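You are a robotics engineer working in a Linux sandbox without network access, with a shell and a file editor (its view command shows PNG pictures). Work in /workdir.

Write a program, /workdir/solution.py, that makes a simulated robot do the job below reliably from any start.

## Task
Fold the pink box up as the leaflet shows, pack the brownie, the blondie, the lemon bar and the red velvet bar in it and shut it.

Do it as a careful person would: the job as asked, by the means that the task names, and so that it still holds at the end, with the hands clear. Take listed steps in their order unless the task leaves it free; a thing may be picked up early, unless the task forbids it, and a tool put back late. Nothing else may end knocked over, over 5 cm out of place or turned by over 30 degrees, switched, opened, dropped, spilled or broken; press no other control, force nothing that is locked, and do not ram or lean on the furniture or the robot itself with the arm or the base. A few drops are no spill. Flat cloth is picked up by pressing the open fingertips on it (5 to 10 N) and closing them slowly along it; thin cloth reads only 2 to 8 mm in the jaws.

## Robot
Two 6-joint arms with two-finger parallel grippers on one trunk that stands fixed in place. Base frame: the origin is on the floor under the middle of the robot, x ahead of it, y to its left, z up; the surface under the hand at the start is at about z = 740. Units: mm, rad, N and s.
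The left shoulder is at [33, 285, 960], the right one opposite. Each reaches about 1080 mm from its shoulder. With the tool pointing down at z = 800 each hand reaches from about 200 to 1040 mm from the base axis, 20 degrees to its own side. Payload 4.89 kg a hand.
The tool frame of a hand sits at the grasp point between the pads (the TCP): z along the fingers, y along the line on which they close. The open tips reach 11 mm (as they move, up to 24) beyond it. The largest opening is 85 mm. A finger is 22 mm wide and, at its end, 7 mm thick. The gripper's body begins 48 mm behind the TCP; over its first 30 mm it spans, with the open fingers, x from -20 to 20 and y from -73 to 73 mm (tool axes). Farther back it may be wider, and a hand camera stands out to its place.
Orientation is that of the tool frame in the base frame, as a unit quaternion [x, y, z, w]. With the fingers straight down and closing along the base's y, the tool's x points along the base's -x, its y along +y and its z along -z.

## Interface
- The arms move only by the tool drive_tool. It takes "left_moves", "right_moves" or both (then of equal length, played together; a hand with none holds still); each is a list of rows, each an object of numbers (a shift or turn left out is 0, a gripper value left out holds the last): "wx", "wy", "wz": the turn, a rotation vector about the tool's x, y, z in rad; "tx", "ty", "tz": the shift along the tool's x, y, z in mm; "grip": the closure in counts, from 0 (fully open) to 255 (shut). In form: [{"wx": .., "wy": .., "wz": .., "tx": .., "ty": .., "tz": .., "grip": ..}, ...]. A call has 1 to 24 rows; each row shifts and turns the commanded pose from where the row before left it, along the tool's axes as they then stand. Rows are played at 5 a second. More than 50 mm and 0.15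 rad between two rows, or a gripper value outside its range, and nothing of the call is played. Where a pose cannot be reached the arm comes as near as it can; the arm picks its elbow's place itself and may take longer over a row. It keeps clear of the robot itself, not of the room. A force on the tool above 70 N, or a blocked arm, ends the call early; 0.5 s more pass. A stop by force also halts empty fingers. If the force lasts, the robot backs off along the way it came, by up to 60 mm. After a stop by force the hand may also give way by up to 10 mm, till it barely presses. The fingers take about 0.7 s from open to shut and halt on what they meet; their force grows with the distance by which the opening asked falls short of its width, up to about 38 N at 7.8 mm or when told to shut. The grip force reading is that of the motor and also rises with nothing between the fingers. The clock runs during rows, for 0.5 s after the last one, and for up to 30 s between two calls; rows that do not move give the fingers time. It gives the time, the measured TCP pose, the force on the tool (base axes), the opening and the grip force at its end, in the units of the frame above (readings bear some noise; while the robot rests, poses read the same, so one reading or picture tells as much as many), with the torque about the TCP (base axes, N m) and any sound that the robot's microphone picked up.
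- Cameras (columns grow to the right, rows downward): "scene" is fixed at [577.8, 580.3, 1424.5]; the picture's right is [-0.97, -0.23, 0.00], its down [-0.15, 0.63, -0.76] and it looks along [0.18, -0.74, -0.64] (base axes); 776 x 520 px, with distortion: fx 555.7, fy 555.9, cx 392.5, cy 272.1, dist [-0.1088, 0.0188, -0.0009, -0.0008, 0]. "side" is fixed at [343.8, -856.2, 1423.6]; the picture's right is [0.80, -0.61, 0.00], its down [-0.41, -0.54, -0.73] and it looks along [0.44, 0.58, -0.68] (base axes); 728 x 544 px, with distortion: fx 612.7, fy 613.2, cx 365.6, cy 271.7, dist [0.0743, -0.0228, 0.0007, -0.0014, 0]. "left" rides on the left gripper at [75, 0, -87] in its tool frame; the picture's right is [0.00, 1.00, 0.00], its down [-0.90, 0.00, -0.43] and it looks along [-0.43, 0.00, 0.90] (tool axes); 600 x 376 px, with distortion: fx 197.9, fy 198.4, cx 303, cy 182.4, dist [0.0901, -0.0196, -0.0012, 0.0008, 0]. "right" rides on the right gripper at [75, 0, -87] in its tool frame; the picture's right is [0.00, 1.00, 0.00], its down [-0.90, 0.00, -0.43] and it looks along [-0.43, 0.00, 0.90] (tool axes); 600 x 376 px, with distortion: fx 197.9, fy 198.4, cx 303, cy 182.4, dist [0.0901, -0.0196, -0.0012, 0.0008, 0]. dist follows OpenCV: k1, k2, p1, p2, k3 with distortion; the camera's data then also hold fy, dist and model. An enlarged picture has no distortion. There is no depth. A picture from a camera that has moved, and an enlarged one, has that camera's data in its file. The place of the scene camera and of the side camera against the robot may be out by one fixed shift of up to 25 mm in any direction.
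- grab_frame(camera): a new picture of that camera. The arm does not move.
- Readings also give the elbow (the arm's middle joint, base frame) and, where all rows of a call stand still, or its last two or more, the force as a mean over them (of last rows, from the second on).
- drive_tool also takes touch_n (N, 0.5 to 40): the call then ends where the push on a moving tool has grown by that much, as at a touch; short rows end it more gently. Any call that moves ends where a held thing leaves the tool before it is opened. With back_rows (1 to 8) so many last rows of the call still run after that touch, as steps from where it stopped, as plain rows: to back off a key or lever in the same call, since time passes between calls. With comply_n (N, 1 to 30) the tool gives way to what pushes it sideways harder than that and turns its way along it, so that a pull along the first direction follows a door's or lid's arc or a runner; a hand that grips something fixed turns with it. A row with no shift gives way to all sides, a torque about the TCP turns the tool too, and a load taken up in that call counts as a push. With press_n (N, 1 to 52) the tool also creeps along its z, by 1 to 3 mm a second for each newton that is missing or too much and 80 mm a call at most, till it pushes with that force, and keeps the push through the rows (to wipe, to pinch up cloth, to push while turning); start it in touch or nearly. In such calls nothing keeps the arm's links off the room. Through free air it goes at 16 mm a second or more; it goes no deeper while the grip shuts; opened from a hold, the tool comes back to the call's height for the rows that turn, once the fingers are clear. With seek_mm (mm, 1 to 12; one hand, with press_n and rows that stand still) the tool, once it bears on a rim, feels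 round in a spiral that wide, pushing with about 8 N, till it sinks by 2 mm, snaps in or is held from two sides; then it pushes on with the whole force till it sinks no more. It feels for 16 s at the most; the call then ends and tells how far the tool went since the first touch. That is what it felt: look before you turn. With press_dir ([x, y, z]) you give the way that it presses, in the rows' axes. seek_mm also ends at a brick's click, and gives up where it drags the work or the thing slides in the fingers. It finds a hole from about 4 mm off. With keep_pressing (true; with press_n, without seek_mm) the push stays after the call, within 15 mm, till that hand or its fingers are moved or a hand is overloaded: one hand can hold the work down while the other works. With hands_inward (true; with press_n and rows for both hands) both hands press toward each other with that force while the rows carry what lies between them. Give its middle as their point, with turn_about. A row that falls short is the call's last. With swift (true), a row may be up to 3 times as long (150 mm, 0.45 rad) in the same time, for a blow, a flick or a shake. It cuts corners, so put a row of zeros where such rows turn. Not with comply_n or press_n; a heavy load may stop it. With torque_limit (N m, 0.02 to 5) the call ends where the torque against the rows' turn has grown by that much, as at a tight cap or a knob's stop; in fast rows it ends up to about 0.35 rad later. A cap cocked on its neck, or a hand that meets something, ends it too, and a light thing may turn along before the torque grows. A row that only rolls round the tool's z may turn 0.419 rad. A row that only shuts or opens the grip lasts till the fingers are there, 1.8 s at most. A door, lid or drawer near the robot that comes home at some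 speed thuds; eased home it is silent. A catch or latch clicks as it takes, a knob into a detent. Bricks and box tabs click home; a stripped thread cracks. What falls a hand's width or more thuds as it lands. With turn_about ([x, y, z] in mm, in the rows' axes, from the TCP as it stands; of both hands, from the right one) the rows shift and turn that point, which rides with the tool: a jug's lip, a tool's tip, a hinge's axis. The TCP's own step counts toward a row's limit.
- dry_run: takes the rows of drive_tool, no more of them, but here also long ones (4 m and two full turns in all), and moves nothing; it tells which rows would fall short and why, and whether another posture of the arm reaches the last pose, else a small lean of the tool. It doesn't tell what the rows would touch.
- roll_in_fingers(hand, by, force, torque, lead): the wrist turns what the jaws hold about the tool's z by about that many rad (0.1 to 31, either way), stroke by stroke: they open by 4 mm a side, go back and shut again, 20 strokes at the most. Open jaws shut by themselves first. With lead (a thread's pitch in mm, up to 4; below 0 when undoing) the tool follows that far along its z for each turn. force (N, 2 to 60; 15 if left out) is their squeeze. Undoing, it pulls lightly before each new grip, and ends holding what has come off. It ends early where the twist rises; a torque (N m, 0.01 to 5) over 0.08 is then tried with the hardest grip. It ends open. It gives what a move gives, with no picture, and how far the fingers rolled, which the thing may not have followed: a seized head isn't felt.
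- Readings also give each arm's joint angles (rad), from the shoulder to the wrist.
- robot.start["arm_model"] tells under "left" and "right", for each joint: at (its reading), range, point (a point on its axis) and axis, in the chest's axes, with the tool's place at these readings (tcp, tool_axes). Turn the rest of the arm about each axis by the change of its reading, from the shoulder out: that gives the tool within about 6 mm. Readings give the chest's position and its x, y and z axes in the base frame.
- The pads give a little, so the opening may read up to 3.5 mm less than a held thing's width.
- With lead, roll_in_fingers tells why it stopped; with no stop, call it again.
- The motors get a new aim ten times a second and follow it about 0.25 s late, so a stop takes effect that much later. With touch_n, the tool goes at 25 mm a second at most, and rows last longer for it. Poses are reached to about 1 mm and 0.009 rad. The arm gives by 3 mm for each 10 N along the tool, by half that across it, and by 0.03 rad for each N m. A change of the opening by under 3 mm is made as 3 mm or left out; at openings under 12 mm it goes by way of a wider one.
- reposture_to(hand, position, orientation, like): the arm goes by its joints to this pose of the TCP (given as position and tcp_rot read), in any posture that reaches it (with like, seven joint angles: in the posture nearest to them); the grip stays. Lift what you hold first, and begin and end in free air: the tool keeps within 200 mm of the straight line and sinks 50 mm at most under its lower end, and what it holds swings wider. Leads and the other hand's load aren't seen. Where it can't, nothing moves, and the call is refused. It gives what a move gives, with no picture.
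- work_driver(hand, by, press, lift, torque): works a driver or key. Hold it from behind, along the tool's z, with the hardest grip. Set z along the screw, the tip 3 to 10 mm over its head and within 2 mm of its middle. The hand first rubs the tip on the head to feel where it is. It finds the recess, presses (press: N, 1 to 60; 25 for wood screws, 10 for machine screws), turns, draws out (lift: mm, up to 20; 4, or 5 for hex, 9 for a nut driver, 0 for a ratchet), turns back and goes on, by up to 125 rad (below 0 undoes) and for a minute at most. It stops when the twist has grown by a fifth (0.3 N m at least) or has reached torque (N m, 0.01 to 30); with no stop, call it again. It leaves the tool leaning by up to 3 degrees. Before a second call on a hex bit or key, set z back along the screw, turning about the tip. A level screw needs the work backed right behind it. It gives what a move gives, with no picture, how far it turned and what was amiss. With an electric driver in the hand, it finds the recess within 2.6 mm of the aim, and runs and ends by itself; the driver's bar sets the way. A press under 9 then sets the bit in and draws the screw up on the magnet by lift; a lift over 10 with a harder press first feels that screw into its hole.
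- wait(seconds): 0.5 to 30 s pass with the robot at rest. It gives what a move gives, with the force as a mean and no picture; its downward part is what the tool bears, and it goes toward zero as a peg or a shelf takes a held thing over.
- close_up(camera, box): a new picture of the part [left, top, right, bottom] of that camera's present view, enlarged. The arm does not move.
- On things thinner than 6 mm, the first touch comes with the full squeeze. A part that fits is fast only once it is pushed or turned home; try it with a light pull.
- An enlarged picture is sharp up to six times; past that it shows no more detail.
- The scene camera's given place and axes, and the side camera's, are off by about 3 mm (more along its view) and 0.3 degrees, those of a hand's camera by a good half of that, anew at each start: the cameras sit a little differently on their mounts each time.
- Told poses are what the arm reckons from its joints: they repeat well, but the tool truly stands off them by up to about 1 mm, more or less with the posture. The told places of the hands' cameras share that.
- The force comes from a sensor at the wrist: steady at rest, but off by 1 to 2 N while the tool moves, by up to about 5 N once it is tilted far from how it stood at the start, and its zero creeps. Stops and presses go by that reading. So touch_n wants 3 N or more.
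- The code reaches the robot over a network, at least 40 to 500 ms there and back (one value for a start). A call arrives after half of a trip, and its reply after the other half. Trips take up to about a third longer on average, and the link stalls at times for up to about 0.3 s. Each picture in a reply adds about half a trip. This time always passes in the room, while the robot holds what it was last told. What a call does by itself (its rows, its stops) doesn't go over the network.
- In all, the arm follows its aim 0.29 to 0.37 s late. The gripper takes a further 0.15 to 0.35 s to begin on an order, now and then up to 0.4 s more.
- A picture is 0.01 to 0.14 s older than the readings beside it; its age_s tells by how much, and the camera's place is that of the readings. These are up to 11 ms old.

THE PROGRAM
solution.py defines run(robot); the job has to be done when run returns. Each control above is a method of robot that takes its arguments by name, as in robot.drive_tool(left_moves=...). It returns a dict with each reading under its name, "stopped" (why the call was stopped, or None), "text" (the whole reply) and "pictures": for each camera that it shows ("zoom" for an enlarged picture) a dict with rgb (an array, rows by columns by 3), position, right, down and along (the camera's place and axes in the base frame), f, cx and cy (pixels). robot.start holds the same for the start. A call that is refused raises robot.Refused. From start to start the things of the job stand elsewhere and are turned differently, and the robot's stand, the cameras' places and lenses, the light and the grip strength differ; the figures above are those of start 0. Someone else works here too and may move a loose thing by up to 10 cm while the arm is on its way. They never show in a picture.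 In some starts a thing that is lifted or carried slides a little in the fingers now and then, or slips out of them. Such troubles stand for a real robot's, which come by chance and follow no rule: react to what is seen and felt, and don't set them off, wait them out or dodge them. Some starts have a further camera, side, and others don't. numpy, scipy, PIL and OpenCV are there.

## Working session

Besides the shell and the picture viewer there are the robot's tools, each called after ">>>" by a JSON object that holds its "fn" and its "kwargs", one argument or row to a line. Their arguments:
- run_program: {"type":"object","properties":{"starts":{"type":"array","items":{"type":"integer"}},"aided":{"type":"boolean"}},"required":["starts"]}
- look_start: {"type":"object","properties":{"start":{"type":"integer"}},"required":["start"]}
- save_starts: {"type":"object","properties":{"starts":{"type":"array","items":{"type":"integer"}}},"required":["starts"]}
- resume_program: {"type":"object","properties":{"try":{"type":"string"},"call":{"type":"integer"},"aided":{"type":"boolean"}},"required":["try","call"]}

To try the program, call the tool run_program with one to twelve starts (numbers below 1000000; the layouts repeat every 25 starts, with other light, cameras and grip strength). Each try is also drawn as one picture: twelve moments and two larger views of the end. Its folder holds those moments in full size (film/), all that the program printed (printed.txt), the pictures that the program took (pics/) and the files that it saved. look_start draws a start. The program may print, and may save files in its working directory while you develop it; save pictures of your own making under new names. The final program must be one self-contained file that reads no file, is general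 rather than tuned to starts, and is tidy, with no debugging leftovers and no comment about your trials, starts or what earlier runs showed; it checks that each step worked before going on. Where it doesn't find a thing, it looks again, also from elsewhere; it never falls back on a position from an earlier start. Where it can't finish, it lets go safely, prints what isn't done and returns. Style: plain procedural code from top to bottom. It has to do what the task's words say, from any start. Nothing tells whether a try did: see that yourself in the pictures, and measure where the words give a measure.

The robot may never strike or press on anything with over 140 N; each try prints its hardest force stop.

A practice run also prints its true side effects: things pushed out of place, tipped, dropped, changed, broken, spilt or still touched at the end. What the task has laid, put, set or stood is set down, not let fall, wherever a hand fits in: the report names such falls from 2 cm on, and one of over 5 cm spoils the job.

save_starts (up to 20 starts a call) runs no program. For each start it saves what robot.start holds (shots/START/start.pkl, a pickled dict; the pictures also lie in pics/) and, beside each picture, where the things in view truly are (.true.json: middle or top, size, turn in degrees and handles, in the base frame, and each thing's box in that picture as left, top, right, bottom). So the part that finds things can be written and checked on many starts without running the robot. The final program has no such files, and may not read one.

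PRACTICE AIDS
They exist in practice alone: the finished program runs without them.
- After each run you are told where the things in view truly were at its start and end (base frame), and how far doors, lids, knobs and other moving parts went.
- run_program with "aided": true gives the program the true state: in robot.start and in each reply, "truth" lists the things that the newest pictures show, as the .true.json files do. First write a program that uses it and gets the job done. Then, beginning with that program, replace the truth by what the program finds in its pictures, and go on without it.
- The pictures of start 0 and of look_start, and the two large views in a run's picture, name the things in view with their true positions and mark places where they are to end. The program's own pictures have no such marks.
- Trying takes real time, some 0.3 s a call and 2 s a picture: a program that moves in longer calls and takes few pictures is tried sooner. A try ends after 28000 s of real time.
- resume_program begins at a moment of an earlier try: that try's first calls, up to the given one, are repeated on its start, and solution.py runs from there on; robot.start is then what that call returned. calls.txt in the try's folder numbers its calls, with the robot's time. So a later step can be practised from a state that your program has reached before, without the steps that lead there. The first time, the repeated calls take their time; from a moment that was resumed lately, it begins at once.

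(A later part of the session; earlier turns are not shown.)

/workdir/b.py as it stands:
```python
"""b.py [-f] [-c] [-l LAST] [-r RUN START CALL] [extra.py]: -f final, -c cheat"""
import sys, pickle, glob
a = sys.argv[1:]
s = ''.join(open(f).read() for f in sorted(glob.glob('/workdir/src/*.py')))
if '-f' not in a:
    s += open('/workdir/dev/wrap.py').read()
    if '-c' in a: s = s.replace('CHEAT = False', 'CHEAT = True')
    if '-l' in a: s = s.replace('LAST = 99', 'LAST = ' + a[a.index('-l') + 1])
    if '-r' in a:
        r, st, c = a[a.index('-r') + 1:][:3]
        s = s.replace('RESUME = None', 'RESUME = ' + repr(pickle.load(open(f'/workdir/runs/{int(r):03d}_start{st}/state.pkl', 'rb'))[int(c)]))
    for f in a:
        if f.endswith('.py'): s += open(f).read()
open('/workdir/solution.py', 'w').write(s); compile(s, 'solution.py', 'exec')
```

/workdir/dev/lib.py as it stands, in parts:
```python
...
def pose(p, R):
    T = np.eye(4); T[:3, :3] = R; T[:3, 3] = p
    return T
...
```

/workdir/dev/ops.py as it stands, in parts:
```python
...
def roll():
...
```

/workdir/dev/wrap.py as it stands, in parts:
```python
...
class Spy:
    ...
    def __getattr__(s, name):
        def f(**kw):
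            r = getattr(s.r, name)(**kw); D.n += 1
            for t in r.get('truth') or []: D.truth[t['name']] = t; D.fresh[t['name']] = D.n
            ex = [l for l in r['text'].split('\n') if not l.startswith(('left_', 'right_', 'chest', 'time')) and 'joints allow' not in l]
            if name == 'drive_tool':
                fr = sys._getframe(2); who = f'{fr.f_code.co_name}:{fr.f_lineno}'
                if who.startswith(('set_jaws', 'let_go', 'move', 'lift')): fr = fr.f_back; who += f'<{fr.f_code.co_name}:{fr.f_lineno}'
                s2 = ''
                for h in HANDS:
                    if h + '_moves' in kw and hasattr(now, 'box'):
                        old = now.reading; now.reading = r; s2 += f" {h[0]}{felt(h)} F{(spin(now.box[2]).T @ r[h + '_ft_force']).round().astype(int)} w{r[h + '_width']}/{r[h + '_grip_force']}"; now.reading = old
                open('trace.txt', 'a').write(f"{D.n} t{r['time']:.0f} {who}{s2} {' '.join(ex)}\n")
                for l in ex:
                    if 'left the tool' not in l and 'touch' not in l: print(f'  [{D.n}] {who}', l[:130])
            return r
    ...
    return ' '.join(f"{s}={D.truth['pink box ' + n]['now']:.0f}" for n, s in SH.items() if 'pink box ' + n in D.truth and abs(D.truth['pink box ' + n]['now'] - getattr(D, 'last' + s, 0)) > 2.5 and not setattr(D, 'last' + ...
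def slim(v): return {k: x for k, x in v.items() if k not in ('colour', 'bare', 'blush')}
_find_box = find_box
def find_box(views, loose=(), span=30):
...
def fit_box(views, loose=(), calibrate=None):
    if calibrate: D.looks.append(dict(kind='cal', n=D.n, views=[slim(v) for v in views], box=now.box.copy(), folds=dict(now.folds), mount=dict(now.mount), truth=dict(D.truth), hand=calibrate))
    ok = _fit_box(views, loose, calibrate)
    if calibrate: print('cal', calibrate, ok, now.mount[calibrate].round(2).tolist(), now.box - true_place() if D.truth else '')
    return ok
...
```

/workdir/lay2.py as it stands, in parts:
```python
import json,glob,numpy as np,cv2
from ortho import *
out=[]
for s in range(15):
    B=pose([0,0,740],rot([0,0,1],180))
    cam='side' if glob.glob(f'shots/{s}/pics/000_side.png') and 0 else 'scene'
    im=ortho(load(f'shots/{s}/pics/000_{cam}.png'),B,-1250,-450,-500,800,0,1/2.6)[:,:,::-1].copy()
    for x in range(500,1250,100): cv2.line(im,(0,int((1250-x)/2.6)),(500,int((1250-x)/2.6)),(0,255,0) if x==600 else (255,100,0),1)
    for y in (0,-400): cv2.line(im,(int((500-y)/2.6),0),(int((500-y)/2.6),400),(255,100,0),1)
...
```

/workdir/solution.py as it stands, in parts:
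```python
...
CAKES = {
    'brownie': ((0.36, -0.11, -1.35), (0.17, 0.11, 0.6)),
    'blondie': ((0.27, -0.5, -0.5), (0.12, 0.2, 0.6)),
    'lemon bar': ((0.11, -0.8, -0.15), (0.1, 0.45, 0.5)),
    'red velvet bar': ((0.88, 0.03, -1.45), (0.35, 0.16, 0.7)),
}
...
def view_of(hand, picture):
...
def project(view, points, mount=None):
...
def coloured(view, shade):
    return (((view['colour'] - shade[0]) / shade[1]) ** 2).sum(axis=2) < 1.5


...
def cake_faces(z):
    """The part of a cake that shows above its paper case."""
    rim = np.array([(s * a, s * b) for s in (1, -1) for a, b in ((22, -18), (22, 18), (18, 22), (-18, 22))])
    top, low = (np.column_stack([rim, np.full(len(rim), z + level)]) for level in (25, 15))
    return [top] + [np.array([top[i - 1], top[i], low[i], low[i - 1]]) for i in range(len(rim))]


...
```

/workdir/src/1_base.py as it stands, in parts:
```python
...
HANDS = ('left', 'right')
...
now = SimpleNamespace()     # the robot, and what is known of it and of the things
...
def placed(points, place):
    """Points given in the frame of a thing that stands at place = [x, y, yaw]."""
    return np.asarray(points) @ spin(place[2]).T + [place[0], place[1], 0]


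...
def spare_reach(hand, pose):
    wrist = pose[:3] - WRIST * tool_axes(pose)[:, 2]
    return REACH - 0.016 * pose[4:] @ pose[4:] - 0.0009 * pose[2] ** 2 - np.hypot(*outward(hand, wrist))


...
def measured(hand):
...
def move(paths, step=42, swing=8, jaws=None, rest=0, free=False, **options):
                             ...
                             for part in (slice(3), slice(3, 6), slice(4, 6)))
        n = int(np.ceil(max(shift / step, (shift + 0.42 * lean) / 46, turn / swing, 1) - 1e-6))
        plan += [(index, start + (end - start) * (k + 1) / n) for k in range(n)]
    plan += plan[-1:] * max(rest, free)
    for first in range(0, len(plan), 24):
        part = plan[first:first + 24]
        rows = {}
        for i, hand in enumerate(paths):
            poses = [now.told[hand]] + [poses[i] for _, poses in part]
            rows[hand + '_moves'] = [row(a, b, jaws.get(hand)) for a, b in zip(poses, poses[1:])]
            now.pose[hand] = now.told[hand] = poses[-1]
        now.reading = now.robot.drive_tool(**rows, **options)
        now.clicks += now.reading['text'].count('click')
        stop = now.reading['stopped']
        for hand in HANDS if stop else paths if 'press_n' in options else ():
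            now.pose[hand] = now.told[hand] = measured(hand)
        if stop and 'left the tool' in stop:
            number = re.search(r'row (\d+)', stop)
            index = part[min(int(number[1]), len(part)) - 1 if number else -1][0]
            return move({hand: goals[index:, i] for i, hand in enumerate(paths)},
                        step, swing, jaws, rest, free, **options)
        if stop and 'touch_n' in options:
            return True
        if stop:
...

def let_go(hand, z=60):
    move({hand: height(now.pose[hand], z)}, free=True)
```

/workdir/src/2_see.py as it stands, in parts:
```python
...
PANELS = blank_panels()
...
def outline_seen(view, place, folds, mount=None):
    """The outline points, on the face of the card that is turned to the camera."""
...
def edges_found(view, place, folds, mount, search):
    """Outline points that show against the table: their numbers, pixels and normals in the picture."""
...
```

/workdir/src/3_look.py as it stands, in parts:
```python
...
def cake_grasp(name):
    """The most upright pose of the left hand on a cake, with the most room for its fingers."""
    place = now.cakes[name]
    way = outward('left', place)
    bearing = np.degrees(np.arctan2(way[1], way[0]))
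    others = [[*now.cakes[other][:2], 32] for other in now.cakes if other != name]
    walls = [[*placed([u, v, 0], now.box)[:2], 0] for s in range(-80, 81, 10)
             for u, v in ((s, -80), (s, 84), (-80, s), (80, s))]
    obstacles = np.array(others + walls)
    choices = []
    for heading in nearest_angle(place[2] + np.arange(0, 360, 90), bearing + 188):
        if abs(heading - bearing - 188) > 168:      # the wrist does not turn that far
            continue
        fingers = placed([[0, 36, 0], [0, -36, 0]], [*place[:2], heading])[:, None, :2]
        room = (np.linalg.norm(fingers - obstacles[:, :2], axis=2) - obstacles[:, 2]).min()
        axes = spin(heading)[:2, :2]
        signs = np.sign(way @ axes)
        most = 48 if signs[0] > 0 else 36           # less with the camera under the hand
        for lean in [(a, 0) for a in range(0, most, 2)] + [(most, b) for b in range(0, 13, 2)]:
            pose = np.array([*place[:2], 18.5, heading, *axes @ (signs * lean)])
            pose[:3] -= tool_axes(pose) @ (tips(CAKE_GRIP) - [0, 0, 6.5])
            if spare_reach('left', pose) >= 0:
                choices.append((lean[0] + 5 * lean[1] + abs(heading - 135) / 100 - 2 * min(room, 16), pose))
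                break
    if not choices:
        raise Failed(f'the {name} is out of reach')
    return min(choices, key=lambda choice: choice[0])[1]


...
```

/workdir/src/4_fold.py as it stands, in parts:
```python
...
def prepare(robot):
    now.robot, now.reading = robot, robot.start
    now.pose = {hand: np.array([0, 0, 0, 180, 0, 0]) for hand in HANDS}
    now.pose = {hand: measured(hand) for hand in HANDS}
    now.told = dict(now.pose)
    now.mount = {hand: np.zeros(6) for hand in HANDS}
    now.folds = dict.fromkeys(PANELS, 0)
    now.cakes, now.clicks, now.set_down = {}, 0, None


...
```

```bash
cd /workdir && sed -i 's/0.016 \* pose/0.013 * pose/' src/1_base.py && sed -i 's/bearing - 188) > 168:/bearing - 188) > 170:/; s/most = 48 if signs\[0\] > 0 else 36 /most = 48 if signs[0] > 0 else 38 /; s/for b in range(0, 13, 2)\]/for b in range(0, 15, 2)]/' src/3_look.py && python3 b.py -c && python3 fake.py 5 8 | grep -v "'cam', 'cam'" | cut -c1-150
```

```text
== start 5
   aside brownie [885.  22. 174.] -> [885. 156. 182.] heading 180.0 lean 6.0
   aside blondie [1021.   19.   85.] -> [897. 136. 179.] heading 175.0 lean 39.0
   aside lemon bar [961. 244.  96.] -> [905. 164. 180.] heading 186.0 lean 6.0
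The box is folded, packed and shut.
   time 607 calls 275 [[745.0, -142.0, 180.0], [779.0, -26.0, 180.0]]
== start 8
   aside brownie [1023.   76.   34.] -> [923. 228. 311.] heading 304.0 lean 48.0
   aside blondie [917. 130.  48.] -> [895. 224. 143.] heading 138.0 lean 2.0
   aside red velvet bar [1007.  -16.  124.] -> [875.  76. 306.] heading 304.0 lean 49.0
The box is folded, packed and shut.
   time 638 calls 282 [[729.0, -166.0, 180.0], [729, -92, 180]]
```

>>> {"fn": "run_program", "kwargs": {
  "starts": [2,5,8,14],
  "aided": true
}}

```text
start 2: the program ran to its end; ended at 121 s after 61 calls; force stops 0; side effects: none; picture: runs/032_start2/film.png
truly, at the start (base frame, mm): pink box middle [870.0, -260.0, 741.0], turned 160.0 degrees; brownie middle [898.0, 61.0, 753.0], turned -51.0 degrees; pink box inside top [870.0, -262.0, 743.0], turned 160.0 degrees; blondie middle [649.0, 154.0, 753.0], turned -57.0 degrees; lemon bar middle [815.0, 106.0, 753.0], turned 143.0 degrees; red velvet bar middle [693.0, -129.0, 753.0], turned 46.0 degrees; pink box right back ear middle [731.0, -327.0, 741.0], turned to 0.0 degrees (shut 90.0, open 0.0); pink box right side middle [770.0, -223.0, 741.0], turned to -0.0 degrees (shut 90.0, open 0.0); teal stop peg middle [750.0, 345.0, 761.0], turned 180.0 degrees; pink box right lid wing middle [702.0, -435.0, 741.0], turned to 0.0 degrees (shut 90.0, open 0.0); peg block middle [750.0, 345.0, 747.0], turned -90.0 degrees; pink box back wall middle [831.0, -365.0, 741.0], turned to -0.0 degrees (shut 90.0, open 0.0); pink box right front ear middle [809.0, -117.0, 741.0], turned to -0.0 degrees (shut 90.0, open 0.0); letter t tile middle [715.0, 415.0, 752.0], turned -102.0 degrees; pink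 box lid middle [794.0, -466.0, 741.0], turned to 0.0 degrees (shut 90.0, open 0.0); letter a tile middle [785.0, 415.0, 752.0], turned -70.0 degrees
truly, at the end (base frame, mm): pink box middle [684.0, -200.0, 741.0], turned -180.0 degrees; brownie middle [898.0, 61.0, 753.0], turned -51.0 degrees; pink box inside top [684.0, -202.0, 743.0], turned -180.0 degrees; blondie middle [649.0, 154.0, 753.0], turned -57.0 degrees; lemon bar middle [815.0, 106.0, 753.0], turned 143.0 degrees; red velvet bar middle [720.0, 90.0, 753.0], turned 60.0 degrees; pink box right side middle [602.0, -200.0, 767.0], turned to 87.8 degrees (shut 90.0, open 0.0); pink box left side middle [791.0, -200.0, 742.0], turned to 0.3 degrees (shut 90.0, open 0.0); pink box right back ear middle [584.0, -306.0, 766.0], turned to -38.4 degrees (shut 90.0, open 0.0); pink box front wall middle [684.0, -88.0, 742.0], turned to 0.0 degrees (shut 90.0, open 0.0); pink box back wall middle [684.0, -312.0, 741.0], turned to 0.0 degrees (shut 90.0, open 0.0); pink box left front ear middle [791.0, -88.0, 742.0], turned to 0.1 degrees (shut 90.0, open 0.0); pink box wall top middle [684.0, -59.0, 742.0], turned to 0.0 degrees (shut 90.0, open 0.0); pink box left back ear middle [791.0, -312.0, 742.0], turned to 0.1 degrees (shut 90.0, open 0.0); pink box right front ear middle [583.0, -94.0, 766.0], turned to -38.4 degrees (shut 90.0, open 0.0); pink box inner wall middle [684.0, -31.0, 742.0], turned to -0.0 degrees (shut 90.0, open 0.0)
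truly, parts that move: pink box right back ear turns from 90 (shut) to 0 (open) degrees: 0 at the start, -75.5 to 0.2 on the way, -38.4 at the end; pink box right side turns from 90 (shut) to 0 (open) degrees: -0 at the start, -0 to 160.2 on the way, 87.8 at the end; pink box right lid wing turns from 90 (shut) to 0 (open) degrees: 0 at the start, 0 to 0 on the way, 0 at the end; pink box back wall turns from 90 (shut) to 0 (open) degrees: -0 at the start, -0 to 0.2 on the way, 0 at the end; pink box right front ear turns from 90 (shut) to 0 (open) degrees: -0 at the start, -75.5 to 0.1 on the way, -38.4 at the end; pink box lid turns from 90 (shut) to 0 (open) degrees: 0 at the start, 0 to 0 on the way, 0 at the end; pink box front wall turns from 90 (shut) to 0 (open) degrees: -0 at the start, -0 to 0.1 on the way, 0 at the end; pink box wall top turns from 90 (shut) to 0 (open) degrees: -0 at the start, -0 to -0 on the way, 0 at the end
== 0 call 0 t0
<6> spot lemon bar [811.5  88.    0. ] true [815. 106.   0.]
== 1 call 6 t6
<12> red velvet bar z0 true [693.0, -129.0, 753.0]  eNone
<14> red velvet bar z0 true [693.0, -129.0, 753.0]  eNone
<19> red velvet bar z42 true [720.0, 93.0, 795.0]  eNone
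<23> aside red velvet bar [ 693.5 -130.     0. ] -> [719.3  90.8 149.5]
cal right True [-1.05, 1.01, -4.78, -0.1, 0.59, -0.23] [ 0.5  0.  -0.1]
<32> e[ 0.3 -2.3  0. ]  | 
  [34] slide_blank:707 stopped in row 6 (right hand): the force on the tool changed by as much as was asked; the commanded pose now lies on the row's lin
<39> e[ 0.5 -2.3  0.4]  | 
cal left True [-1.74, 2.46, -2.09, 0.24, 0.23, 0.03] [-0.2 -0.1 -0.2]
== 2 call 50 t93
Stopped, as row 1 steps farther than a row can; nothing moved. Not done: fold the sides up, fold the ears in, fold the front wall and lock it, draw the box nearer, fold the wings and the flap, raise the back wall, pack the brownie, pack the blondie, pack the lemon bar, pack the red velvet bar, shut the lid
end 60 120.7 near=88 eNB=-38 eNF=-38

start 5: the program ran to its end; ended at 100 s after 59 calls; force stops 0; side effects: none; picture: runs/032_start5/film.png
truly, at the start (base frame, mm): pink box middle [807.0, -234.0, 741.0], turned 174.0 degrees; brownie middle [885.0, 22.0, 753.0], turned 174.0 degrees; pink box inside top [807.0, -235.0, 743.0], turned 174.0 degrees; blondie middle [1021.0, 19.0, 753.0], turned 85.0 degrees; lemon bar middle [961.0, 244.0, 753.0], turned 96.0 degrees; red velvet bar middle [789.0, 222.0, 753.0], turned -119.0 degrees; pink box right side middle [700.0, -223.0, 741.0], turned to -0.0 degrees (shut 90.0, open 0.0); pink box right front ear middle [712.0, -111.0, 741.0], turned to -0.0 degrees (shut 90.0, open 0.0); pink box right back ear middle [689.0, -334.0, 741.0], turned to 0.0 degrees (shut 90.0, open 0.0); teal stop peg middle [850.0, 345.0, 761.0], turned 180.0 degrees; peg block middle [850.0, 345.0, 747.0], turned -90.0 degrees; letter t tile middle [815.0, 415.0, 752.0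], turned -102.0 degrees; pink box front wall middle [818.0, -122.0, 741.0], turned to -0.0 degrees (shut 90.0, open 0.0); pink box wall top middle [821.0, -93.0, 741.0], turned to -0.0 degrees (shut 90.0, open 0.0); pink box inner wall middle [824.0, -65.0, 741.0], turned to -0.0 degrees (shut 90.0, open 0.0); letter a tile middle [885.0, 415.0, 752.0], turned -70.0 degrees
truly, at the end (base frame, mm): pink box middle [748.0, -141.0, 742.0], turned -180.0 degrees; brownie middle [885.0, 152.0, 753.0], turned -178.0 degrees; pink box inside top [748.0, -143.0, 743.0], turned -180.0 degrees; blondie middle [1021.0, 19.0, 753.0], turned 85.0 degrees; lemon bar middle [961.0, 244.0, 753.0], turned 96.0 degrees; red velvet bar middle [789.0, 222.0, 753.0], turned -119.0 degrees; pink box left side middle [855.0, -141.0, 742.0], turned to 0.2 degrees (shut 90.0, open 0.0); pink box right side middle [665.0, -142.0, 767.0], turned to 86.7 degrees (shut 90.0, open 0.0); pink box right back ear middle [648.0, -248.0, 766.0], turned to -37.8 degrees (shut 90.0, open 0.0); pink box front wall middle [747.0, -29.0, 742.0], turned to 0.0 degrees (shut 90.0, open 0.0); pink box back wall middle [748.0, -254.0, 742.0], turned to -0.0 degrees (shut 90.0, open 0.0); pink box left front ear middle [854.0, -28.0, 742.0], turned to 0.1 degrees (shut 90.0, open 0.0); pink box wall top middle [747.0, 0.0, 742.0], turned to -0.0 degrees (shut 90.0, open 0.0); pink box left back ear middle [855.0, -253.0, 742.0], turned to 0.1 degrees (shut 90.0, open 0.0); pink box right front ear middle [646.0, -36.0, 766.0], turned to -37.8 degrees (shut 90.0, open 0.0); pink box inner wall middle [747.0, 28.0, 742.0], turned to -0.0 degrees (shut 90.0, open 0.0)
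truly, parts that move: pink box right side turns from 90 (shut) to 0 (open) degrees: -0 at the start, -0 to 160.2 on the way, 86.7 at the end; pink box right front ear turns from 90 (shut) to 0 (open) degrees: -0 at the start, -75.6 to 0.1 on the way, -37.8 at the end; pink box right back ear turns from 90 (shut) to 0 (open) degrees: 0 at the start, -75.6 to 0 on the way, -37.8 at the end; pink box front wall turns from 90 (shut) to 0 (open) degrees: -0 at the start, -0 to 0.1 on the way, 0 at the end; pink box wall top turns from 90 (shut) to 0 (open) degrees: -0 at the start, -0 to -0 on the way, -0 at the end; pink box inner wall turns from 90 (shut) to 0 (open) degrees: -0 at the start, -0 to -0 on the way, -0 at the end; pink box back wall turns from 90 (shut) to 0 (open) degrees: -0 at the start, -0.2 to 0.1 on the way, -0 at the end; pink box right lid wing turns from 90 (shut) to 0 (open) degrees: 0 at the start, 0 to 0 on the way, 0 at the end
== 0 call 0 t0
<6> e[-2.1 -0.7  0.1]  | 
== 1 call 6 t5
<12> brownie z0 true [885.0, 22.0, 753.0]  eNone
<17> brownie z42 true [888.0, 152.0, 793.0]  eNone
<21> brownie z0 true [885.0, 152.0, 753.0]  eNone
<21> aside brownie [878.5  26.    0. ] -> [ 885.  152. -178.]
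<28> e[-4.7 -1.9  0.5]  | 
cal right True [-2.01, 1.73, 3.7, -0.18, 0.23, 0.04] [-0.6  1.3  0.4]
  [32] slide_blank:707 stopped in row 6 (right hand): the force on the tool changed by as much as was asked; the commanded pose now lies on the row's lin
<45> e[-1.3 -2.7  0.1]  | 
cal left True [0.75, 2.66, -0.2, 0.3, 0.23, 0.17] [-0.7  0.6  0. ]
== 2 call 48 t75
Stopped, as row 1 steps farther than a row can; nothing moved. Not done: fold the sides up, fold the ears in, fold the front wall and lock it, draw the box nearer, fold the wings and the flap, raise the back wall, pack the brownie, pack the blondie, pack the lemon bar, pack the red velvet bar, shut the lid
end 58 100.2 near=87 eNB=-38 eNF=-38

start 8: the program ran to its end; ended at 84 s after 44 calls; force stops 0; side effects: none; picture: runs/032_start8/film.png
truly, at the start (base frame, mm): pink box middle [775.0, -105.0, 741.0], turned -149.0 degrees; brownie middle [1023.0, 76.0, 753.0], turned 34.0 degrees; pink box inside top [776.0, -107.0, 743.0], turned -149.0 degrees; blondie middle [917.0, 130.0, 753.0], turned 48.0 degrees; lemon bar middle [780.0, 163.0, 753.0], turned -47.0 degrees; red velvet bar middle [1007.0, -16.0, 753.0], turned 124.0 degrees; pink box right side middle [683.0, -160.0, 741.0], turned to -0.0 degrees (shut 90.0, open 0.0); pink box right back ear middle [741.0, -256.0, 741.0], turned to 0.0 degrees (shut 90.0, open 0.0); pink box right front ear middle [626.0, -64.0, 741.0], turned to -0.0 degrees (shut 90.0, open 0.0); pink box right lid wing middle [806.0, -346.0, 741.0], turned to 0.0 degrees (shut 90.0, open 0.0); pink box back wall middle [833.0, -202.0, 741.0], turned to -0.0 degrees (shut 90.0, open 0.0); pink box inner wall middle [688.0, 40.0, 741.0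], turned to -0.0 degrees (shut 90.0, open 0.0); teal stop peg middle [800.0, 345.0, 761.0], turned 180.0 degrees; pink box lid middle [888.0, -294.0, 741.0], turned to -0.0 degrees (shut 90.0, open 0.0); pink box front wall middle [718.0, -9.0, 741.0], turned to -0.0 degrees (shut 90.0, open 0.0); pink box wall top middle [703.0, 16.0, 741.0], turned to -0.0 degrees (shut 90.0, open 0.0)
truly, at the end (base frame, mm): pink box middle [733.0, -164.0, 742.0], turned -179.0 degrees; brownie middle [1023.0, 76.0, 753.0], turned 34.0 degrees; pink box inside top [733.0, -166.0, 743.0], turned -179.0 degrees; blondie middle [917.0, 130.0, 753.0], turned 48.0 degrees; lemon bar middle [780.0, 163.0, 753.0], turned -47.0 degrees; red velvet bar middle [1007.0, -16.0, 753.0], turned 124.0 degrees; pink box left side middle [840.0, -163.0, 742.0], turned to 0.1 degrees (shut 90.0, open 0.0); pink box right side middle [651.0, -165.0, 767.0], turned to 87.3 degrees (shut 90.0, open 0.0); pink box right back ear middle [634.0, -270.0, 766.0], turned to -38.0 degrees (shut 90.0, open 0.0); pink box front wall middle [732.0, -52.0, 742.0], turned to 0.0 degrees (shut 90.0, open 0.0); pink box back wall middle [734.0, -276.0, 742.0], turned to -0.0 degrees (shut 90.0, open 0.0); pink box left front ear middle [839.0, -50.0, 742.0], turned to 0.1 degrees (shut 90.0, open 0.0); pink box left back ear middle [841.0, -275.0, 742.0], turned to 0.1 degrees (shut 90.0, open 0.0); pink box wall top middle [732.0, -23.0, 742.0], turned to -0.0 degrees (shut 90.0, open 0.0); pink box right front ear middle [632.0, -58.0, 766.0], turned to -38.0 degrees (shut 90.0, open 0.0); pink box inner wall middle [732.0, 6.0, 742.0], turned to -0.0 degrees (shut 90.0, open 0.0)
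truly, parts that move: pink box right side turns from 90 (shut) to 0 (open) degrees: -0 at the start, -0 to 160.1 on the way, 87.3 at the end; pink box right back ear turns from 90 (shut) to 0 (open) degrees: 0 at the start, -75.3 to 0.1 on the way, -38 at the end; pink box right front ear turns from 90 (shut) to 0 (open) degrees: -0 at the start, -75.3 to 0.1 on the way, -38 at the end; pink box right lid wing turns from 90 (shut) to 0 (open) degrees: 0 at the start, 0 to 0 on the way, 0 at the end; pink box back wall turns from 90 (shut) to 0 (open) degrees: -0 at the start, -0 to 0.1 on the way, -0 at the end; pink box inner wall turns from 90 (shut) to 0 (open) degrees: -0 at the start, -0 to -0 on the way, -0 at the end; pink box lid turns from 90 (shut) to 0 (open) degrees: -0 at the start, -0 to -0 on the way, 0 at the end; pink box front wall turns from 90 (shut) to 0 (open) degrees: -0 at the start, -0 to -0 on the way, 0 at the end
== 0 call 0 t0
<6> FAIL e[ 1.  -3.8 -0. ]  | 
== 1 call 6 t5
cal right True [-1.06, 1.94, -3.23, -0.03, 0.23, 0.05] [ 0.9 -1.2  0.2]
<15> e[ 3.2 -2.   0.4]  | 
  [17] slide_blank:707 stopped in row 5 (right hand): the force on the tool changed by as much as was asked; the commanded pose now lies on the row's lin
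<22> e[ 1.6 -2.7  0.8]  | 
cal left True [-0.62, 1.3, 2.2, 0.37, 0.29, 0.17] [-0.2 -0.7  0.3]
== 2 call 33 t57
Stopped, as row 1 steps farther than a row can; nothing moved. Not done: fold the sides up, fold the ears in, fold the front wall and lock it, draw the box nearer, fold the wings and the flap, raise the back wall, pack the brownie, pack the blondie, pack the lemon bar, pack the red velvet bar, shut the lid
end 43 84.0 near=87 eNB=-38 eNF=-38

start 14: the program ran to its end; ended at 140 s after 77 calls; force stops 0; side effects: none; picture: runs/032_start14/film.png
truly, at the start (base frame, mm): pink box middle [747.0, -214.0, 741.0], turned 158.0 degrees; brownie middle [797.0, 48.0, 753.0], turned 94.0 degrees; pink box inside top [746.0, -216.0, 743.0], turned 158.0 degrees; blondie middle [650.0, 52.0, 753.0], turned -74.0 degrees; lemon bar middle [744.0, 184.0, 753.0], turned 17.0 degrees; red velvet bar middle [993.0, 20.0, 753.0], turned 150.0 degrees; teal stop peg middle [750.0, 345.0, 761.0], turned 180.0 degrees; peg block middle [750.0, 345.0, 747.0], turned -90.0 degrees; letter t tile middle [715.0, 415.0, 752.0], turned -102.0 degrees; pink box right back ear middle [606.0, -278.0, 741.0], turned to 0.0 degrees (shut 90.0, open 0.0); pink box back wall middle [705.0, -318.0, 741.0], turned to -0.0 degrees (shut 90.0, open 0.0); letter a tile middle [785.0, 415.0, 752.0], turned -70.0 degrees; pink box right lid wing middle [574.0, -385.0, 741.0], turned to 0.0 degrees (shut 90.0, open 0.0); pink box lid middle [665.0, -418.0, 741.0], turned to 0.0 degrees (shut 90.0, open 0.0); pink box right side middle [647.0, -174.0, 741.0], turned to -0.0 degrees (shut 90.0, open 0.0); letter y tile middle [855.0, 415.0, 752.0], turned -74.0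 degrees
truly, at the end (base frame, mm): pink box middle [682.0, -199.0, 741.0], turned 180.0 degrees; brownie middle [829.0, 128.0, 753.0], turned 100.0 degrees; pink box inside top [682.0, -201.0, 743.0], turned 180.0 degrees; blondie middle [650.0, 144.0, 753.0], turned -67.0 degrees; lemon bar middle [744.0, 184.0, 753.0], turned 17.0 degrees; red velvet bar middle [993.0, 20.0, 753.0], turned 150.0 degrees; pink box left side middle [789.0, -199.0, 742.0], turned to 0.1 degrees (shut 90.0, open 0.0); pink box right side middle [599.0, -199.0, 767.0], turned to 87.6 degrees (shut 90.0, open 0.0); pink box right back ear middle [581.0, -304.0, 766.0], turned to -38.4 degrees (shut 90.0, open 0.0); pink box front wall middle [682.0, -87.0, 742.0], turned to 0.1 degrees (shut 90.0, open 0.0); pink box back wall middle [682.0, -311.0, 742.0], turned to 0.0 degrees (shut 90.0, open 0.0); pink box left front ear middle [789.0, -87.0, 742.0], turned to 0.2 degrees (shut 90.0, open 0.0); pink box left back ear middle [789.0, -311.0, 742.0], turned to 0.1 degrees (shut 90.0, open 0.0); pink box wall top middle [682.0, -58.0, 742.0], turned to -0.0 degrees (shut 90.0, open 0.0); pink box right front ear middle [581.0, -93.0, 766.0], turned to -38.4 degrees (shut 90.0, open 0.0); pink box inner wall middle [682.0, -29.0, 742.0], turned to 0.0 degrees (shut 90.0, open 0.0)
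truly, parts that move: pink box right back ear turns from 90 (shut) to 0 (open) degrees: 0 at the start, -75.8 to 0 on the way, -38.4 at the end; pink box back wall turns from 90 (shut) to 0 (open) degrees: -0 at the start, -0.2 to 0.2 on the way, 0 at the end; pink box right lid wing turns from 90 (shut) to 0 (open) degrees: 0 at the start, 0 to 0 on the way, 0 at the end; pink box lid turns from 90 (shut) to 0 (open) degrees: 0 at the start, 0 to 0.1 on the way, 0.1 at the end; pink box right side turns from 90 (shut) to 0 (open) degrees: -0 at the start, -0 to 160.3 on the way, 87.6 at the end; pink box left side turns from 90 (shut) to 0 (open) degrees: 0 at the start, 0 to 0.1 on the way, 0.1 at the end; pink box left back ear turns from 90 (shut) to 0 (open) degrees: 0 at the start, 0 to 0.1 on the way, 0.1 at the end; pink box front wall turns from 90 (shut) to 0 (open) degrees: -0 at the start, -0 to 0.1 on the way, 0.1 at the end
== 0 call 0 t0
<6> FAIL e[-1.5 -3.3 -0.4]  | 
<6> spot lemon bar [743.5 162.    0. ] true [744. 184.   0.]
<6> spot red velvet bar [975.5   8.    0. ] true [993.  20.   0.]
== 1 call 6 t5
<12> blondie z0 true [650.0, 52.0, 753.0]  e[-3.5  1.   0. ]
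<14> blondie z0 true [650.0, 52.0, 753.0]  e[-3.8  0.2  0. ]
<20> blondie z42 true [649.0, 144.0, 794.0]  eNone
<24> aside blondie [649.5  48.    0. ] -> [647.  143.5 114.9]
<30> brownie z0 true [797.0, 48.0, 753.0]  eNone
<35> brownie z42 true [830.0, 128.0, 793.0]  eNone
<39> brownie z0 true [829.0, 128.0, 753.0]  e[-3.5 -0.5  0. ]
<39> aside brownie [793.5  42.    0. ] -> [829. 128. 100.]
<46> e[-4.8 -2.9  0.2]  | 
cal right True [-2.13, 3.74, -3.19, -0.19, 0.79, 0.02] [0.4 0.4 0.4]
<48> e[-1.4 -3.2  0.6]  | 
  [50] slide_blank:707 stopped in row 6 (right hand): the force on the tool changed by as much as was asked; the commanded pose now lies on the row's lin
<55> e[-0.1 -3.5 -0. ]  | 
<63> e[-0.1 -4.1 -0.1]  | 
cal left True [1.48, 2.26, -0.7, 0.23, -0.09, 0.9] [-0.4  0.5 -1.1]
<66> FAIL e[ 0.4  0.3 -0.3]  | 
== 2 call 66 t112
Stopped, as row 1 steps farther than a row can; nothing moved. Not done: fold the sides up, fold the ears in, fold the front wall and lock it, draw the box nearer, fold the wings and the flap, raise the back wall, pack the brownie, pack the blondie, pack the lemon bar, pack the red velvet bar, shut the lid
end 76 139.6 near=88 eNB=-38 eNF=-38
```

```bash
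cd /workdir
python3 - <<'E'
def sub(f,a,b,n=1):
    s=open(f).read(); assert s.count(a)==n,(f,a,s.count(a)); open(f,'w').write(s.replace(a,b))
sub('src/1_base.py',"[now.told[hand]]","[now.pose[hand]]")
sub('src/1_base.py',"now.pose[hand] = now.told[hand] = poses[-1]","now.pose[hand] = poses[-1]")
sub('src/1_base.py',"now.pose[hand] = now.told[hand] = measured(hand)","now.pose[hand] = measured(hand)")
sub('src/1_base.py',"now.told[hand] = measured(hand)","now.pose[hand] = measured(hand)")
sub('src/1_base.py',"def let_go(hand, z=60):","def let_go(hand, z=90):")
sub('src/4_fold.py',"    now.told = dict(now.pose)\n","")
sub('dev/wrap.py',"'touch' not in l:","'as was asked' not in l:")
E
cat > dev/vz.py <<'E'
import sys, pickle, glob, time
exec(''.join(open(f).read() for f in sorted(glob.glob('/workdir/src/*.py'))))
np.set_printoptions(precision=1,suppress=True,linewidth=200)
def load(run,start): return pickle.load(open(f'/workdir/runs/{run:03d}_start{start}/looks.pkl','rb'))
def setup(r):
    now.mount=dict(r['mount'])
    if 'box' in r: now.box=r['box'].copy(); now.folds=dict(r['folds'])
    if 'edge' in r: now.edge=r['edge']
    return [view_of(v['hand'],v) for v in r['views']]
def tplace(r):
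    b=r['truth']['pink box']; return np.array([*b['centre'][:2],b['yaw']%360])
def tile(ims,n,f='/workdir/pics/m.png'):
    ims=list(ims)
    while len(ims)%n: ims.append(ims[0]*0)
    cv2.imwrite(f,np.vstack([np.hstack(ims[i:i+n]) for i in range(0,len(ims),n)])[:,:,::-1])
E
cat > dev/t2.py <<'E'
exec(open('/workdir/dev/vz.py').read())
ims=[]
for st,ns in ((2,(12,19)),(5,(12,17)),(14,(12,20))):
    for r in load(32,st):
        if r['kind']=='cake' and r['n'] in ns:
            v=setup(r)[0]; im=v['rgb'].copy(); m=coloured(v,CAKES[r['name']]).astype(np.uint8)
            cv2.drawContours(im,cv2.findContours(m,cv2.RETR_LIST,cv2.CHAIN_APPROX_NONE)[0],-1,(0,255,0),1)
            t=r['truth'][r['name']]; pl=[*t['centre'][:2],t['yaw']]; z=t['centre'][2]-753
            for p in project(v,placed(cake_faces(z)[0],pl)): cv2.circle(im,tuple(p.round().astype(int).tolist()),1,(0,0,255),-1)
            G=project(v,placed([(u,w,z+25) for u in (-17,17) for w in range(-10,11,4)],pl)).round().astype(int)
            print(r['name'],r['n'],v['colour'][G[:,1],G[:,0]].mean(0).round(2).tolist())
            ims.append(cv2.resize(im[110:300,200:400],None,fx=2,fy=2))
tile(ims,3)
E
python3 dev/t2.py
```

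```text
Traceback (most recent call last):
  File "/workdir/dev/t2.py", line 4, in <module>
    for r in load(32,st):
             ~~~~^^^^^^^
  File "<string>", line 4, in load
FileNotFoundError: [Errno 2] No such file or directory: '/workdir/runs/032_start2/looks.pkl'
```

View /workdir/pics/m.png

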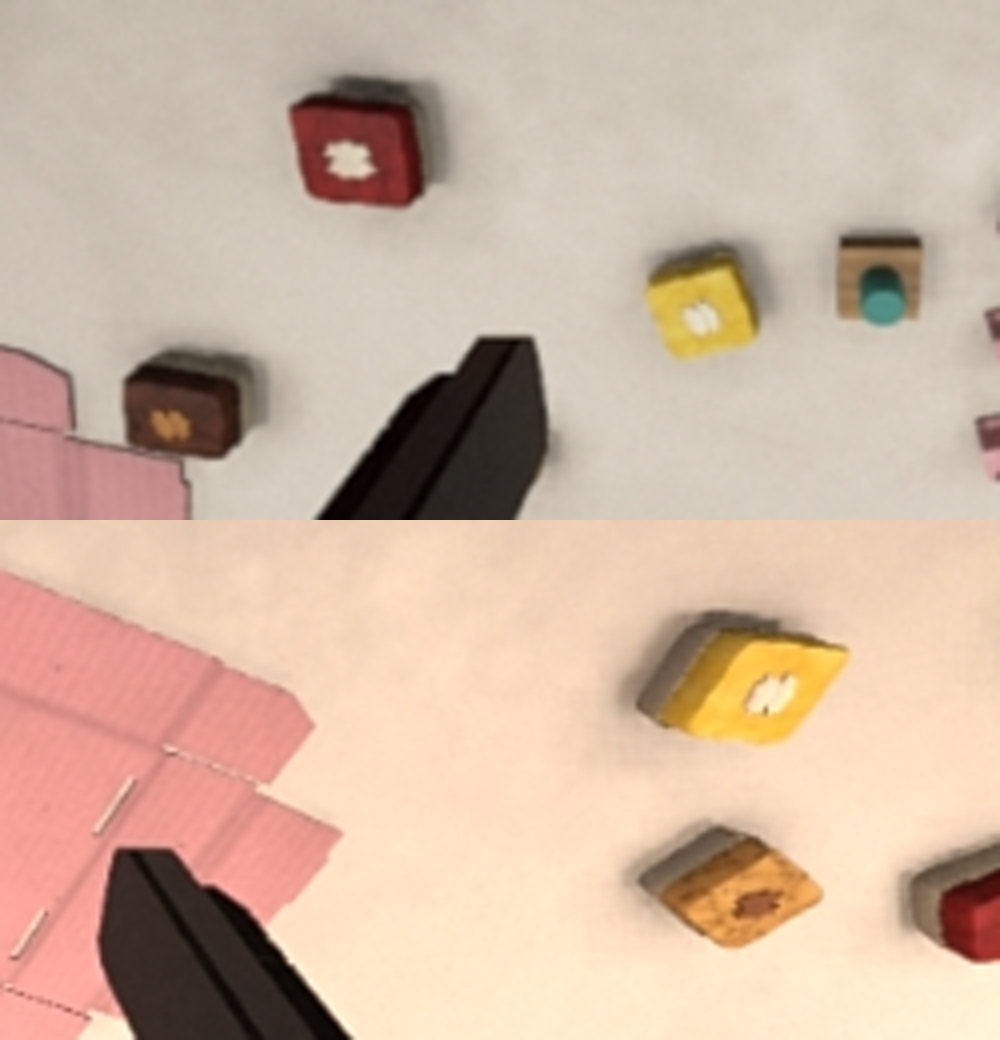

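```bash
cd /workdir; ls -la runs/032_start8 runs/032_start8/pics | head -40; head -12 runs/032_start8/calls.txt | cut -c1-150; cat runs/032_start8/pics/003*.json | head -c 700
```

```text
runs/032_start8:
total 1512
drwxr-xr-x  4 agent agent    4096 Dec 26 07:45 .
drwxr-xr-x 44 agent agent    4096 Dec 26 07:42 ..
-rw-r--r--  1 agent agent     887 Jan  1  1970 calls.txt
drwxr-xr-x  2 agent agent    4096 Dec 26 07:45 film
-rw-r--r--  1 agent agent 1426653 Jan  1  1970 film.png
drwxr-xr-x  2 agent agent    4096 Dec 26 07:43 pics
-rw-r--r--  1 agent agent     769 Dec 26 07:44 printed.txt
-rw-r--r--  1 agent agent   51683 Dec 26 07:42 solution.py
-rw-r--r--  1 agent agent   33160 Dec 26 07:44 state.pkl
-rw-r--r--  1 agent agent    2230 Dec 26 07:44 trace.txt

runs/032_start8/pics:
total 5548
drwxr-xr-x 2 agent agent   4096 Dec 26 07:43 .
drwxr-xr-x 4 agent agent   4096 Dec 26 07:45 ..
-rw-r--r-- 1 agent agent    273 Jan  1  1970 000_left.json
-rw-r--r-- 1 agent agent 266672 Jan  1  1970 000_left.png
-rw-r--r-- 1 agent agent    274 Jan  1  1970 000_right.json
-rw-r--r-- 1 agent agent 284589 Jan  1  1970 000_right.png
-rw-r--r-- 1 agent agent    277 Jan  1  1970 000_scene.json
-rw-r--r-- 1 agent agent 498483 Jan  1  1970 000_scene.png
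-rw-r--r-- 1 agent agent    273 Jan  1  1970 000_side.json
-rw-r--r-- 1 agent agent 555906 Jan  1  1970 000_side.png
-rw-r--r-- 1 agent agent    273 Jan  1  1970 002_left.json
-rw-r--r-- 1 agent agent 278955 Jan  1  1970 002_left.png
-rw-r--r-- 1 agent agent    275 Jan  1  1970 003_right.json
-rw-r--r-- 1 agent agent 289427 Jan  1  1970 003_right.png
-rw-r--r-- 1 agent agent    271 Jan  1  1970 006_left.json
-rw-r--r-- 1 agent agent 287048 Jan  1  1970 006_left.png
-rw-r--r-- 1 agent agent    273 Jan  1  1970 007_right.json
-rw-r--r-- 1 agent agent 294828 Jan  1  1970 007_right.png
-rw-r--r-- 1 agent agent    275 Jan  1  1970 011_right.json
-rw-r--r-- 1 agent agent 292947 Jan  1  1970 011_right.png
-rw-r--r-- 1 agent agent    275 Jan  1  1970 013_right.json
-rw-r--r-- 1 agent agent 287292 Jan  1  1970 013_right.png
-rw-r--r-- 1 agent agent    274 Jan  1  1970 016_right.json
-rw-r--r-- 1 agent agent 290178 Jan  1  1970 016_right.png
-rw-r--r-- 1 agent agent    275 Jan  1  1970 018_right.json
1 2.3 s drive_tool
2 2.5 s grab_frame
3 2.9 s grab_frame
4 5.1 s drive_tool
5 5.3 s grab_frame
6 5.7 s grab_frame
7 9.8 s drive_tool
8 12.9 s drive_tool
9 13.1 s grab_frame
10 16.2 s drive_tool
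11 16.4 s grab_frame
12 19.4 s drive_tool
{"position": [645.8, -259.4, 1080.9], "right": [0.0012, 1.0, -0.0012], "down": [0.9025, -0.0005, 0.4307], "along": [0.4307, -0.0015, -0.9025], "f": 197.9, "cx": 303.0, "cy": 182.4, "fy": 198.4, "dist": [0.0901, -0.0196, -0.0012, 0.0008, 0], "model": "radial", "age_s": 0.041}
```

```bash
cd /workdir && python3 - <<'E'
def sub(f,a,b,n=1):
    s=open(f).read(); assert s.count(a)==n,(f,a,s.count(a)); open(f,'w').write(s.replace(a,b))
sub('dev/wrap.py',"def slim(v): return {k: x for k, x in v.items() if k not in ('colour', 'bare', 'blush')}","def slim(v): return (v['hand'], int(v['rgb'].sum()))")
sub('dev/wrap.py',"D.truth[t['name']] = t;","D.truth[t['name']] = {k: t[k] for k in ('centre', 'yaw', 'tilt', 'now') if k in t};")
sub('dev/vz.py',"def load(run,start): return pickle.load(open(f'/workdir/runs/{run:03d}_start{start}/looks.pkl','rb'))",
'''import json
def pic(f):
    j={k:(np.array(v) if isinstance(v,list) else v) for k,v in json.load(open(f[:-3]+'json')).items()}; j['rgb']=cv2.imread(f)[:,:,::-1].copy(); j['file']=f; j['hand']=f.split('_')[-1][:-4]; return j
def pics(run,start): return [pic(f) for f in sorted(glob.glob(f'/workdir/runs/{run:03d}_start{start}/pics/*t.png'))]
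def load(run,start):
    P={(p['hand'],int(p['rgb'].sum())):p for p in pics(run,start)}; L=pickle.load(open(f'/workdir/runs/{run:03d}_start{start}/looks.pkl','rb'))
    for r in L: r['views']=[P[v] for v in r['views']]
    return L''')
E
cat > dev/t3.py <<'E'
exec(open('/workdir/dev/vz.py').read())
# per-picture free camera, residual per outline edge in mm
ids=[];
for name,(*_,o) in PANELS.items():
    c=np.array(o,float)
    for k,(a,b) in enumerate(zip(c,np.roll(c,-1,0))):
        for s in np.arange(3,np.hypot(*(b-a))-3,5): ids.append((name,tuple(a),tuple(b)))
R={}
for st in (2,5,8,14):
    for p in pics(32,st)[2:]:
        v=view_of(p['hand'],p); now.mount={h:np.zeros(6) for h in HANDS}; now.folds=dict.fromkeys(PANELS,0); now.box=np.array([760,-200,180.])
        if p['position'][2]<980: continue
        find_box([v],span=45)
        if not fit_box([v],calibrate=p['hand']): pass
        i,f,n=edges_found(v,now.box,now.folds,None,3)
        if len(i)<100: continue
        px=project(v,outline_seen(v,now.box,now.folds))[i]
        sc=((px[:,0]-px[:,2])*n).sum(1); e=((f-px[:,0])*n).sum(1)/sc
        for k,x in zip(i,e): R.setdefault(ids[k],[]).append(x)
for k,x in R.items():
    if len(x)>15: print(k[0],[float(a) for a in k[1]],[float(a) for a in k[2]],len(x),round(float(np.median(x)),1),round(float(np.std(x)),1))
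ims=[]
for st,ns in ((2,('012','019')),(5,('013','019')),(14,('013','022'))):
    fs=[p for p in pics(32,st) if p['hand']=='left' and p['position'][2]<930]
    for p in (fs[0],[q for q in fs if q['position'][2]<905][0]):
        v=view_of('left',p); im=p['rgb'].copy()
        for c in CAKES:
            m=coloured(v,CAKES[c]).astype(np.uint8); cv2.drawContours(im,cv2.findContours(m,cv2.RETR_LIST,cv2.CHAIN_APPROX_NONE)[0],-1,(0,255,0) if c!='brownie' else (0,200,255),1)
        ims.append(cv2.resize(im[110:300,200:400],None,fx=1.8,fy=1.8))
tile(ims,3)
E
python3 dev/t3.py
```

```text
inner wall [79.5, -141.0] [76.5, -194.3] 237 -0.0 0.2
inner wall [76.5, -194.3] [64.0, -194.3] 48 -0.2 0.4
inner wall [61.0, -197.5] [29.0, -197.5] 169 -0.3 0.4
near side [133.3, -84.5] [133.3, 84.5] 388 -0.0 0.2
near back ear [131.5, 83.2] [131.5, 123.0] 56 -0.2 0.2
near back ear [131.5, 123.0] [121.0, 142.5] 27 -0.4 0.2
near front ear [131.5, -83.2] [131.5, -123.0] 87 0.0 0.2
near front ear [131.5, -123.0] [121.0, -142.5] 60 0.2 0.3
near front ear [121.0, -142.5] [85.0, -142.5] 100 0.5 0.3
far side [-133.3, -84.5] [-133.3, 84.5] 1277 -0.0 0.3
far wing [-77.2, 144.0] [-94.0, 150.0] 54 0.0 0.5
far wing [-94.0, 150.0] [-104.0, 160.0] 62 -1.0 0.4
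far wing [-104.0, 160.0] [-120.7, 190.0] 177 -0.5 0.5
far back ear [-131.5, 83.2] [-131.5, 123.0] 252 -0.1 0.3
far back ear [-131.5, 123.0] [-121.0, 142.5] 136 -0.1 0.3
far back ear [-121.0, 142.5] [-85.0, 142.5] 183 -0.2 0.3
far front ear [-131.5, -83.2] [-131.5, -123.0] 262 -0.0 0.3
inner wall [-29.0, -197.5] [-61.0, -197.5] 193 -0.2 0.3
inner wall [-64.0, -194.3] [-76.5, -194.3] 58 0.1 0.3
inner wall [-76.5, -194.3] [-79.5, -141.0] 310 -0.0 0.3
lid [77.2, 137.6] [77.2, 300.7] 19 1.0 0.6
lid [77.2, 300.7] [-77.2, 300.7] 28 2.3 0.9
lid [-77.2, 300.7] [-77.2, 137.6] 54 1.4 1.1
flap [72.5, 300.7] [61.0, 344.0] 77 -0.1 0.6
flap [61.0, 344.0] [-61.0, 344.0] 379 -0.1 0.3
flap [-61.0, 344.0] [-72.5, 300.7] 161 0.1 0.4
near wing [94.0, 150.0] [104.0, 160.0] 18 -1.1 0.4
near wing [104.0, 160.0] [120.7, 190.0] 42 -0.5 0.4
near wing [120.7, 190.0] [120.7, 277.0] 109 -0.2 0.2
near wing [120.7, 277.0] [77.2, 294.0] 60 0.5 0.5
near back ear [121.0, 142.5] [85.0, 142.5] 37 -0.4 0.4
far wing [-120.7, 190.0] [-120.7, 277.0] 412 -0.1 0.3
far wing [-120.7, 277.0] [-77.2, 294.0] 197 0.7 0.4
far front ear [-131.5, -123.0] [-121.0, -142.5] 136 0.4 0.4
far front ear [-121.0, -142.5] [-85.0, -142.5] 200 1.1 0.5
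inner wall [26.0, -194.3] [-26.0, -194.3] 301 0.0 0.2
```

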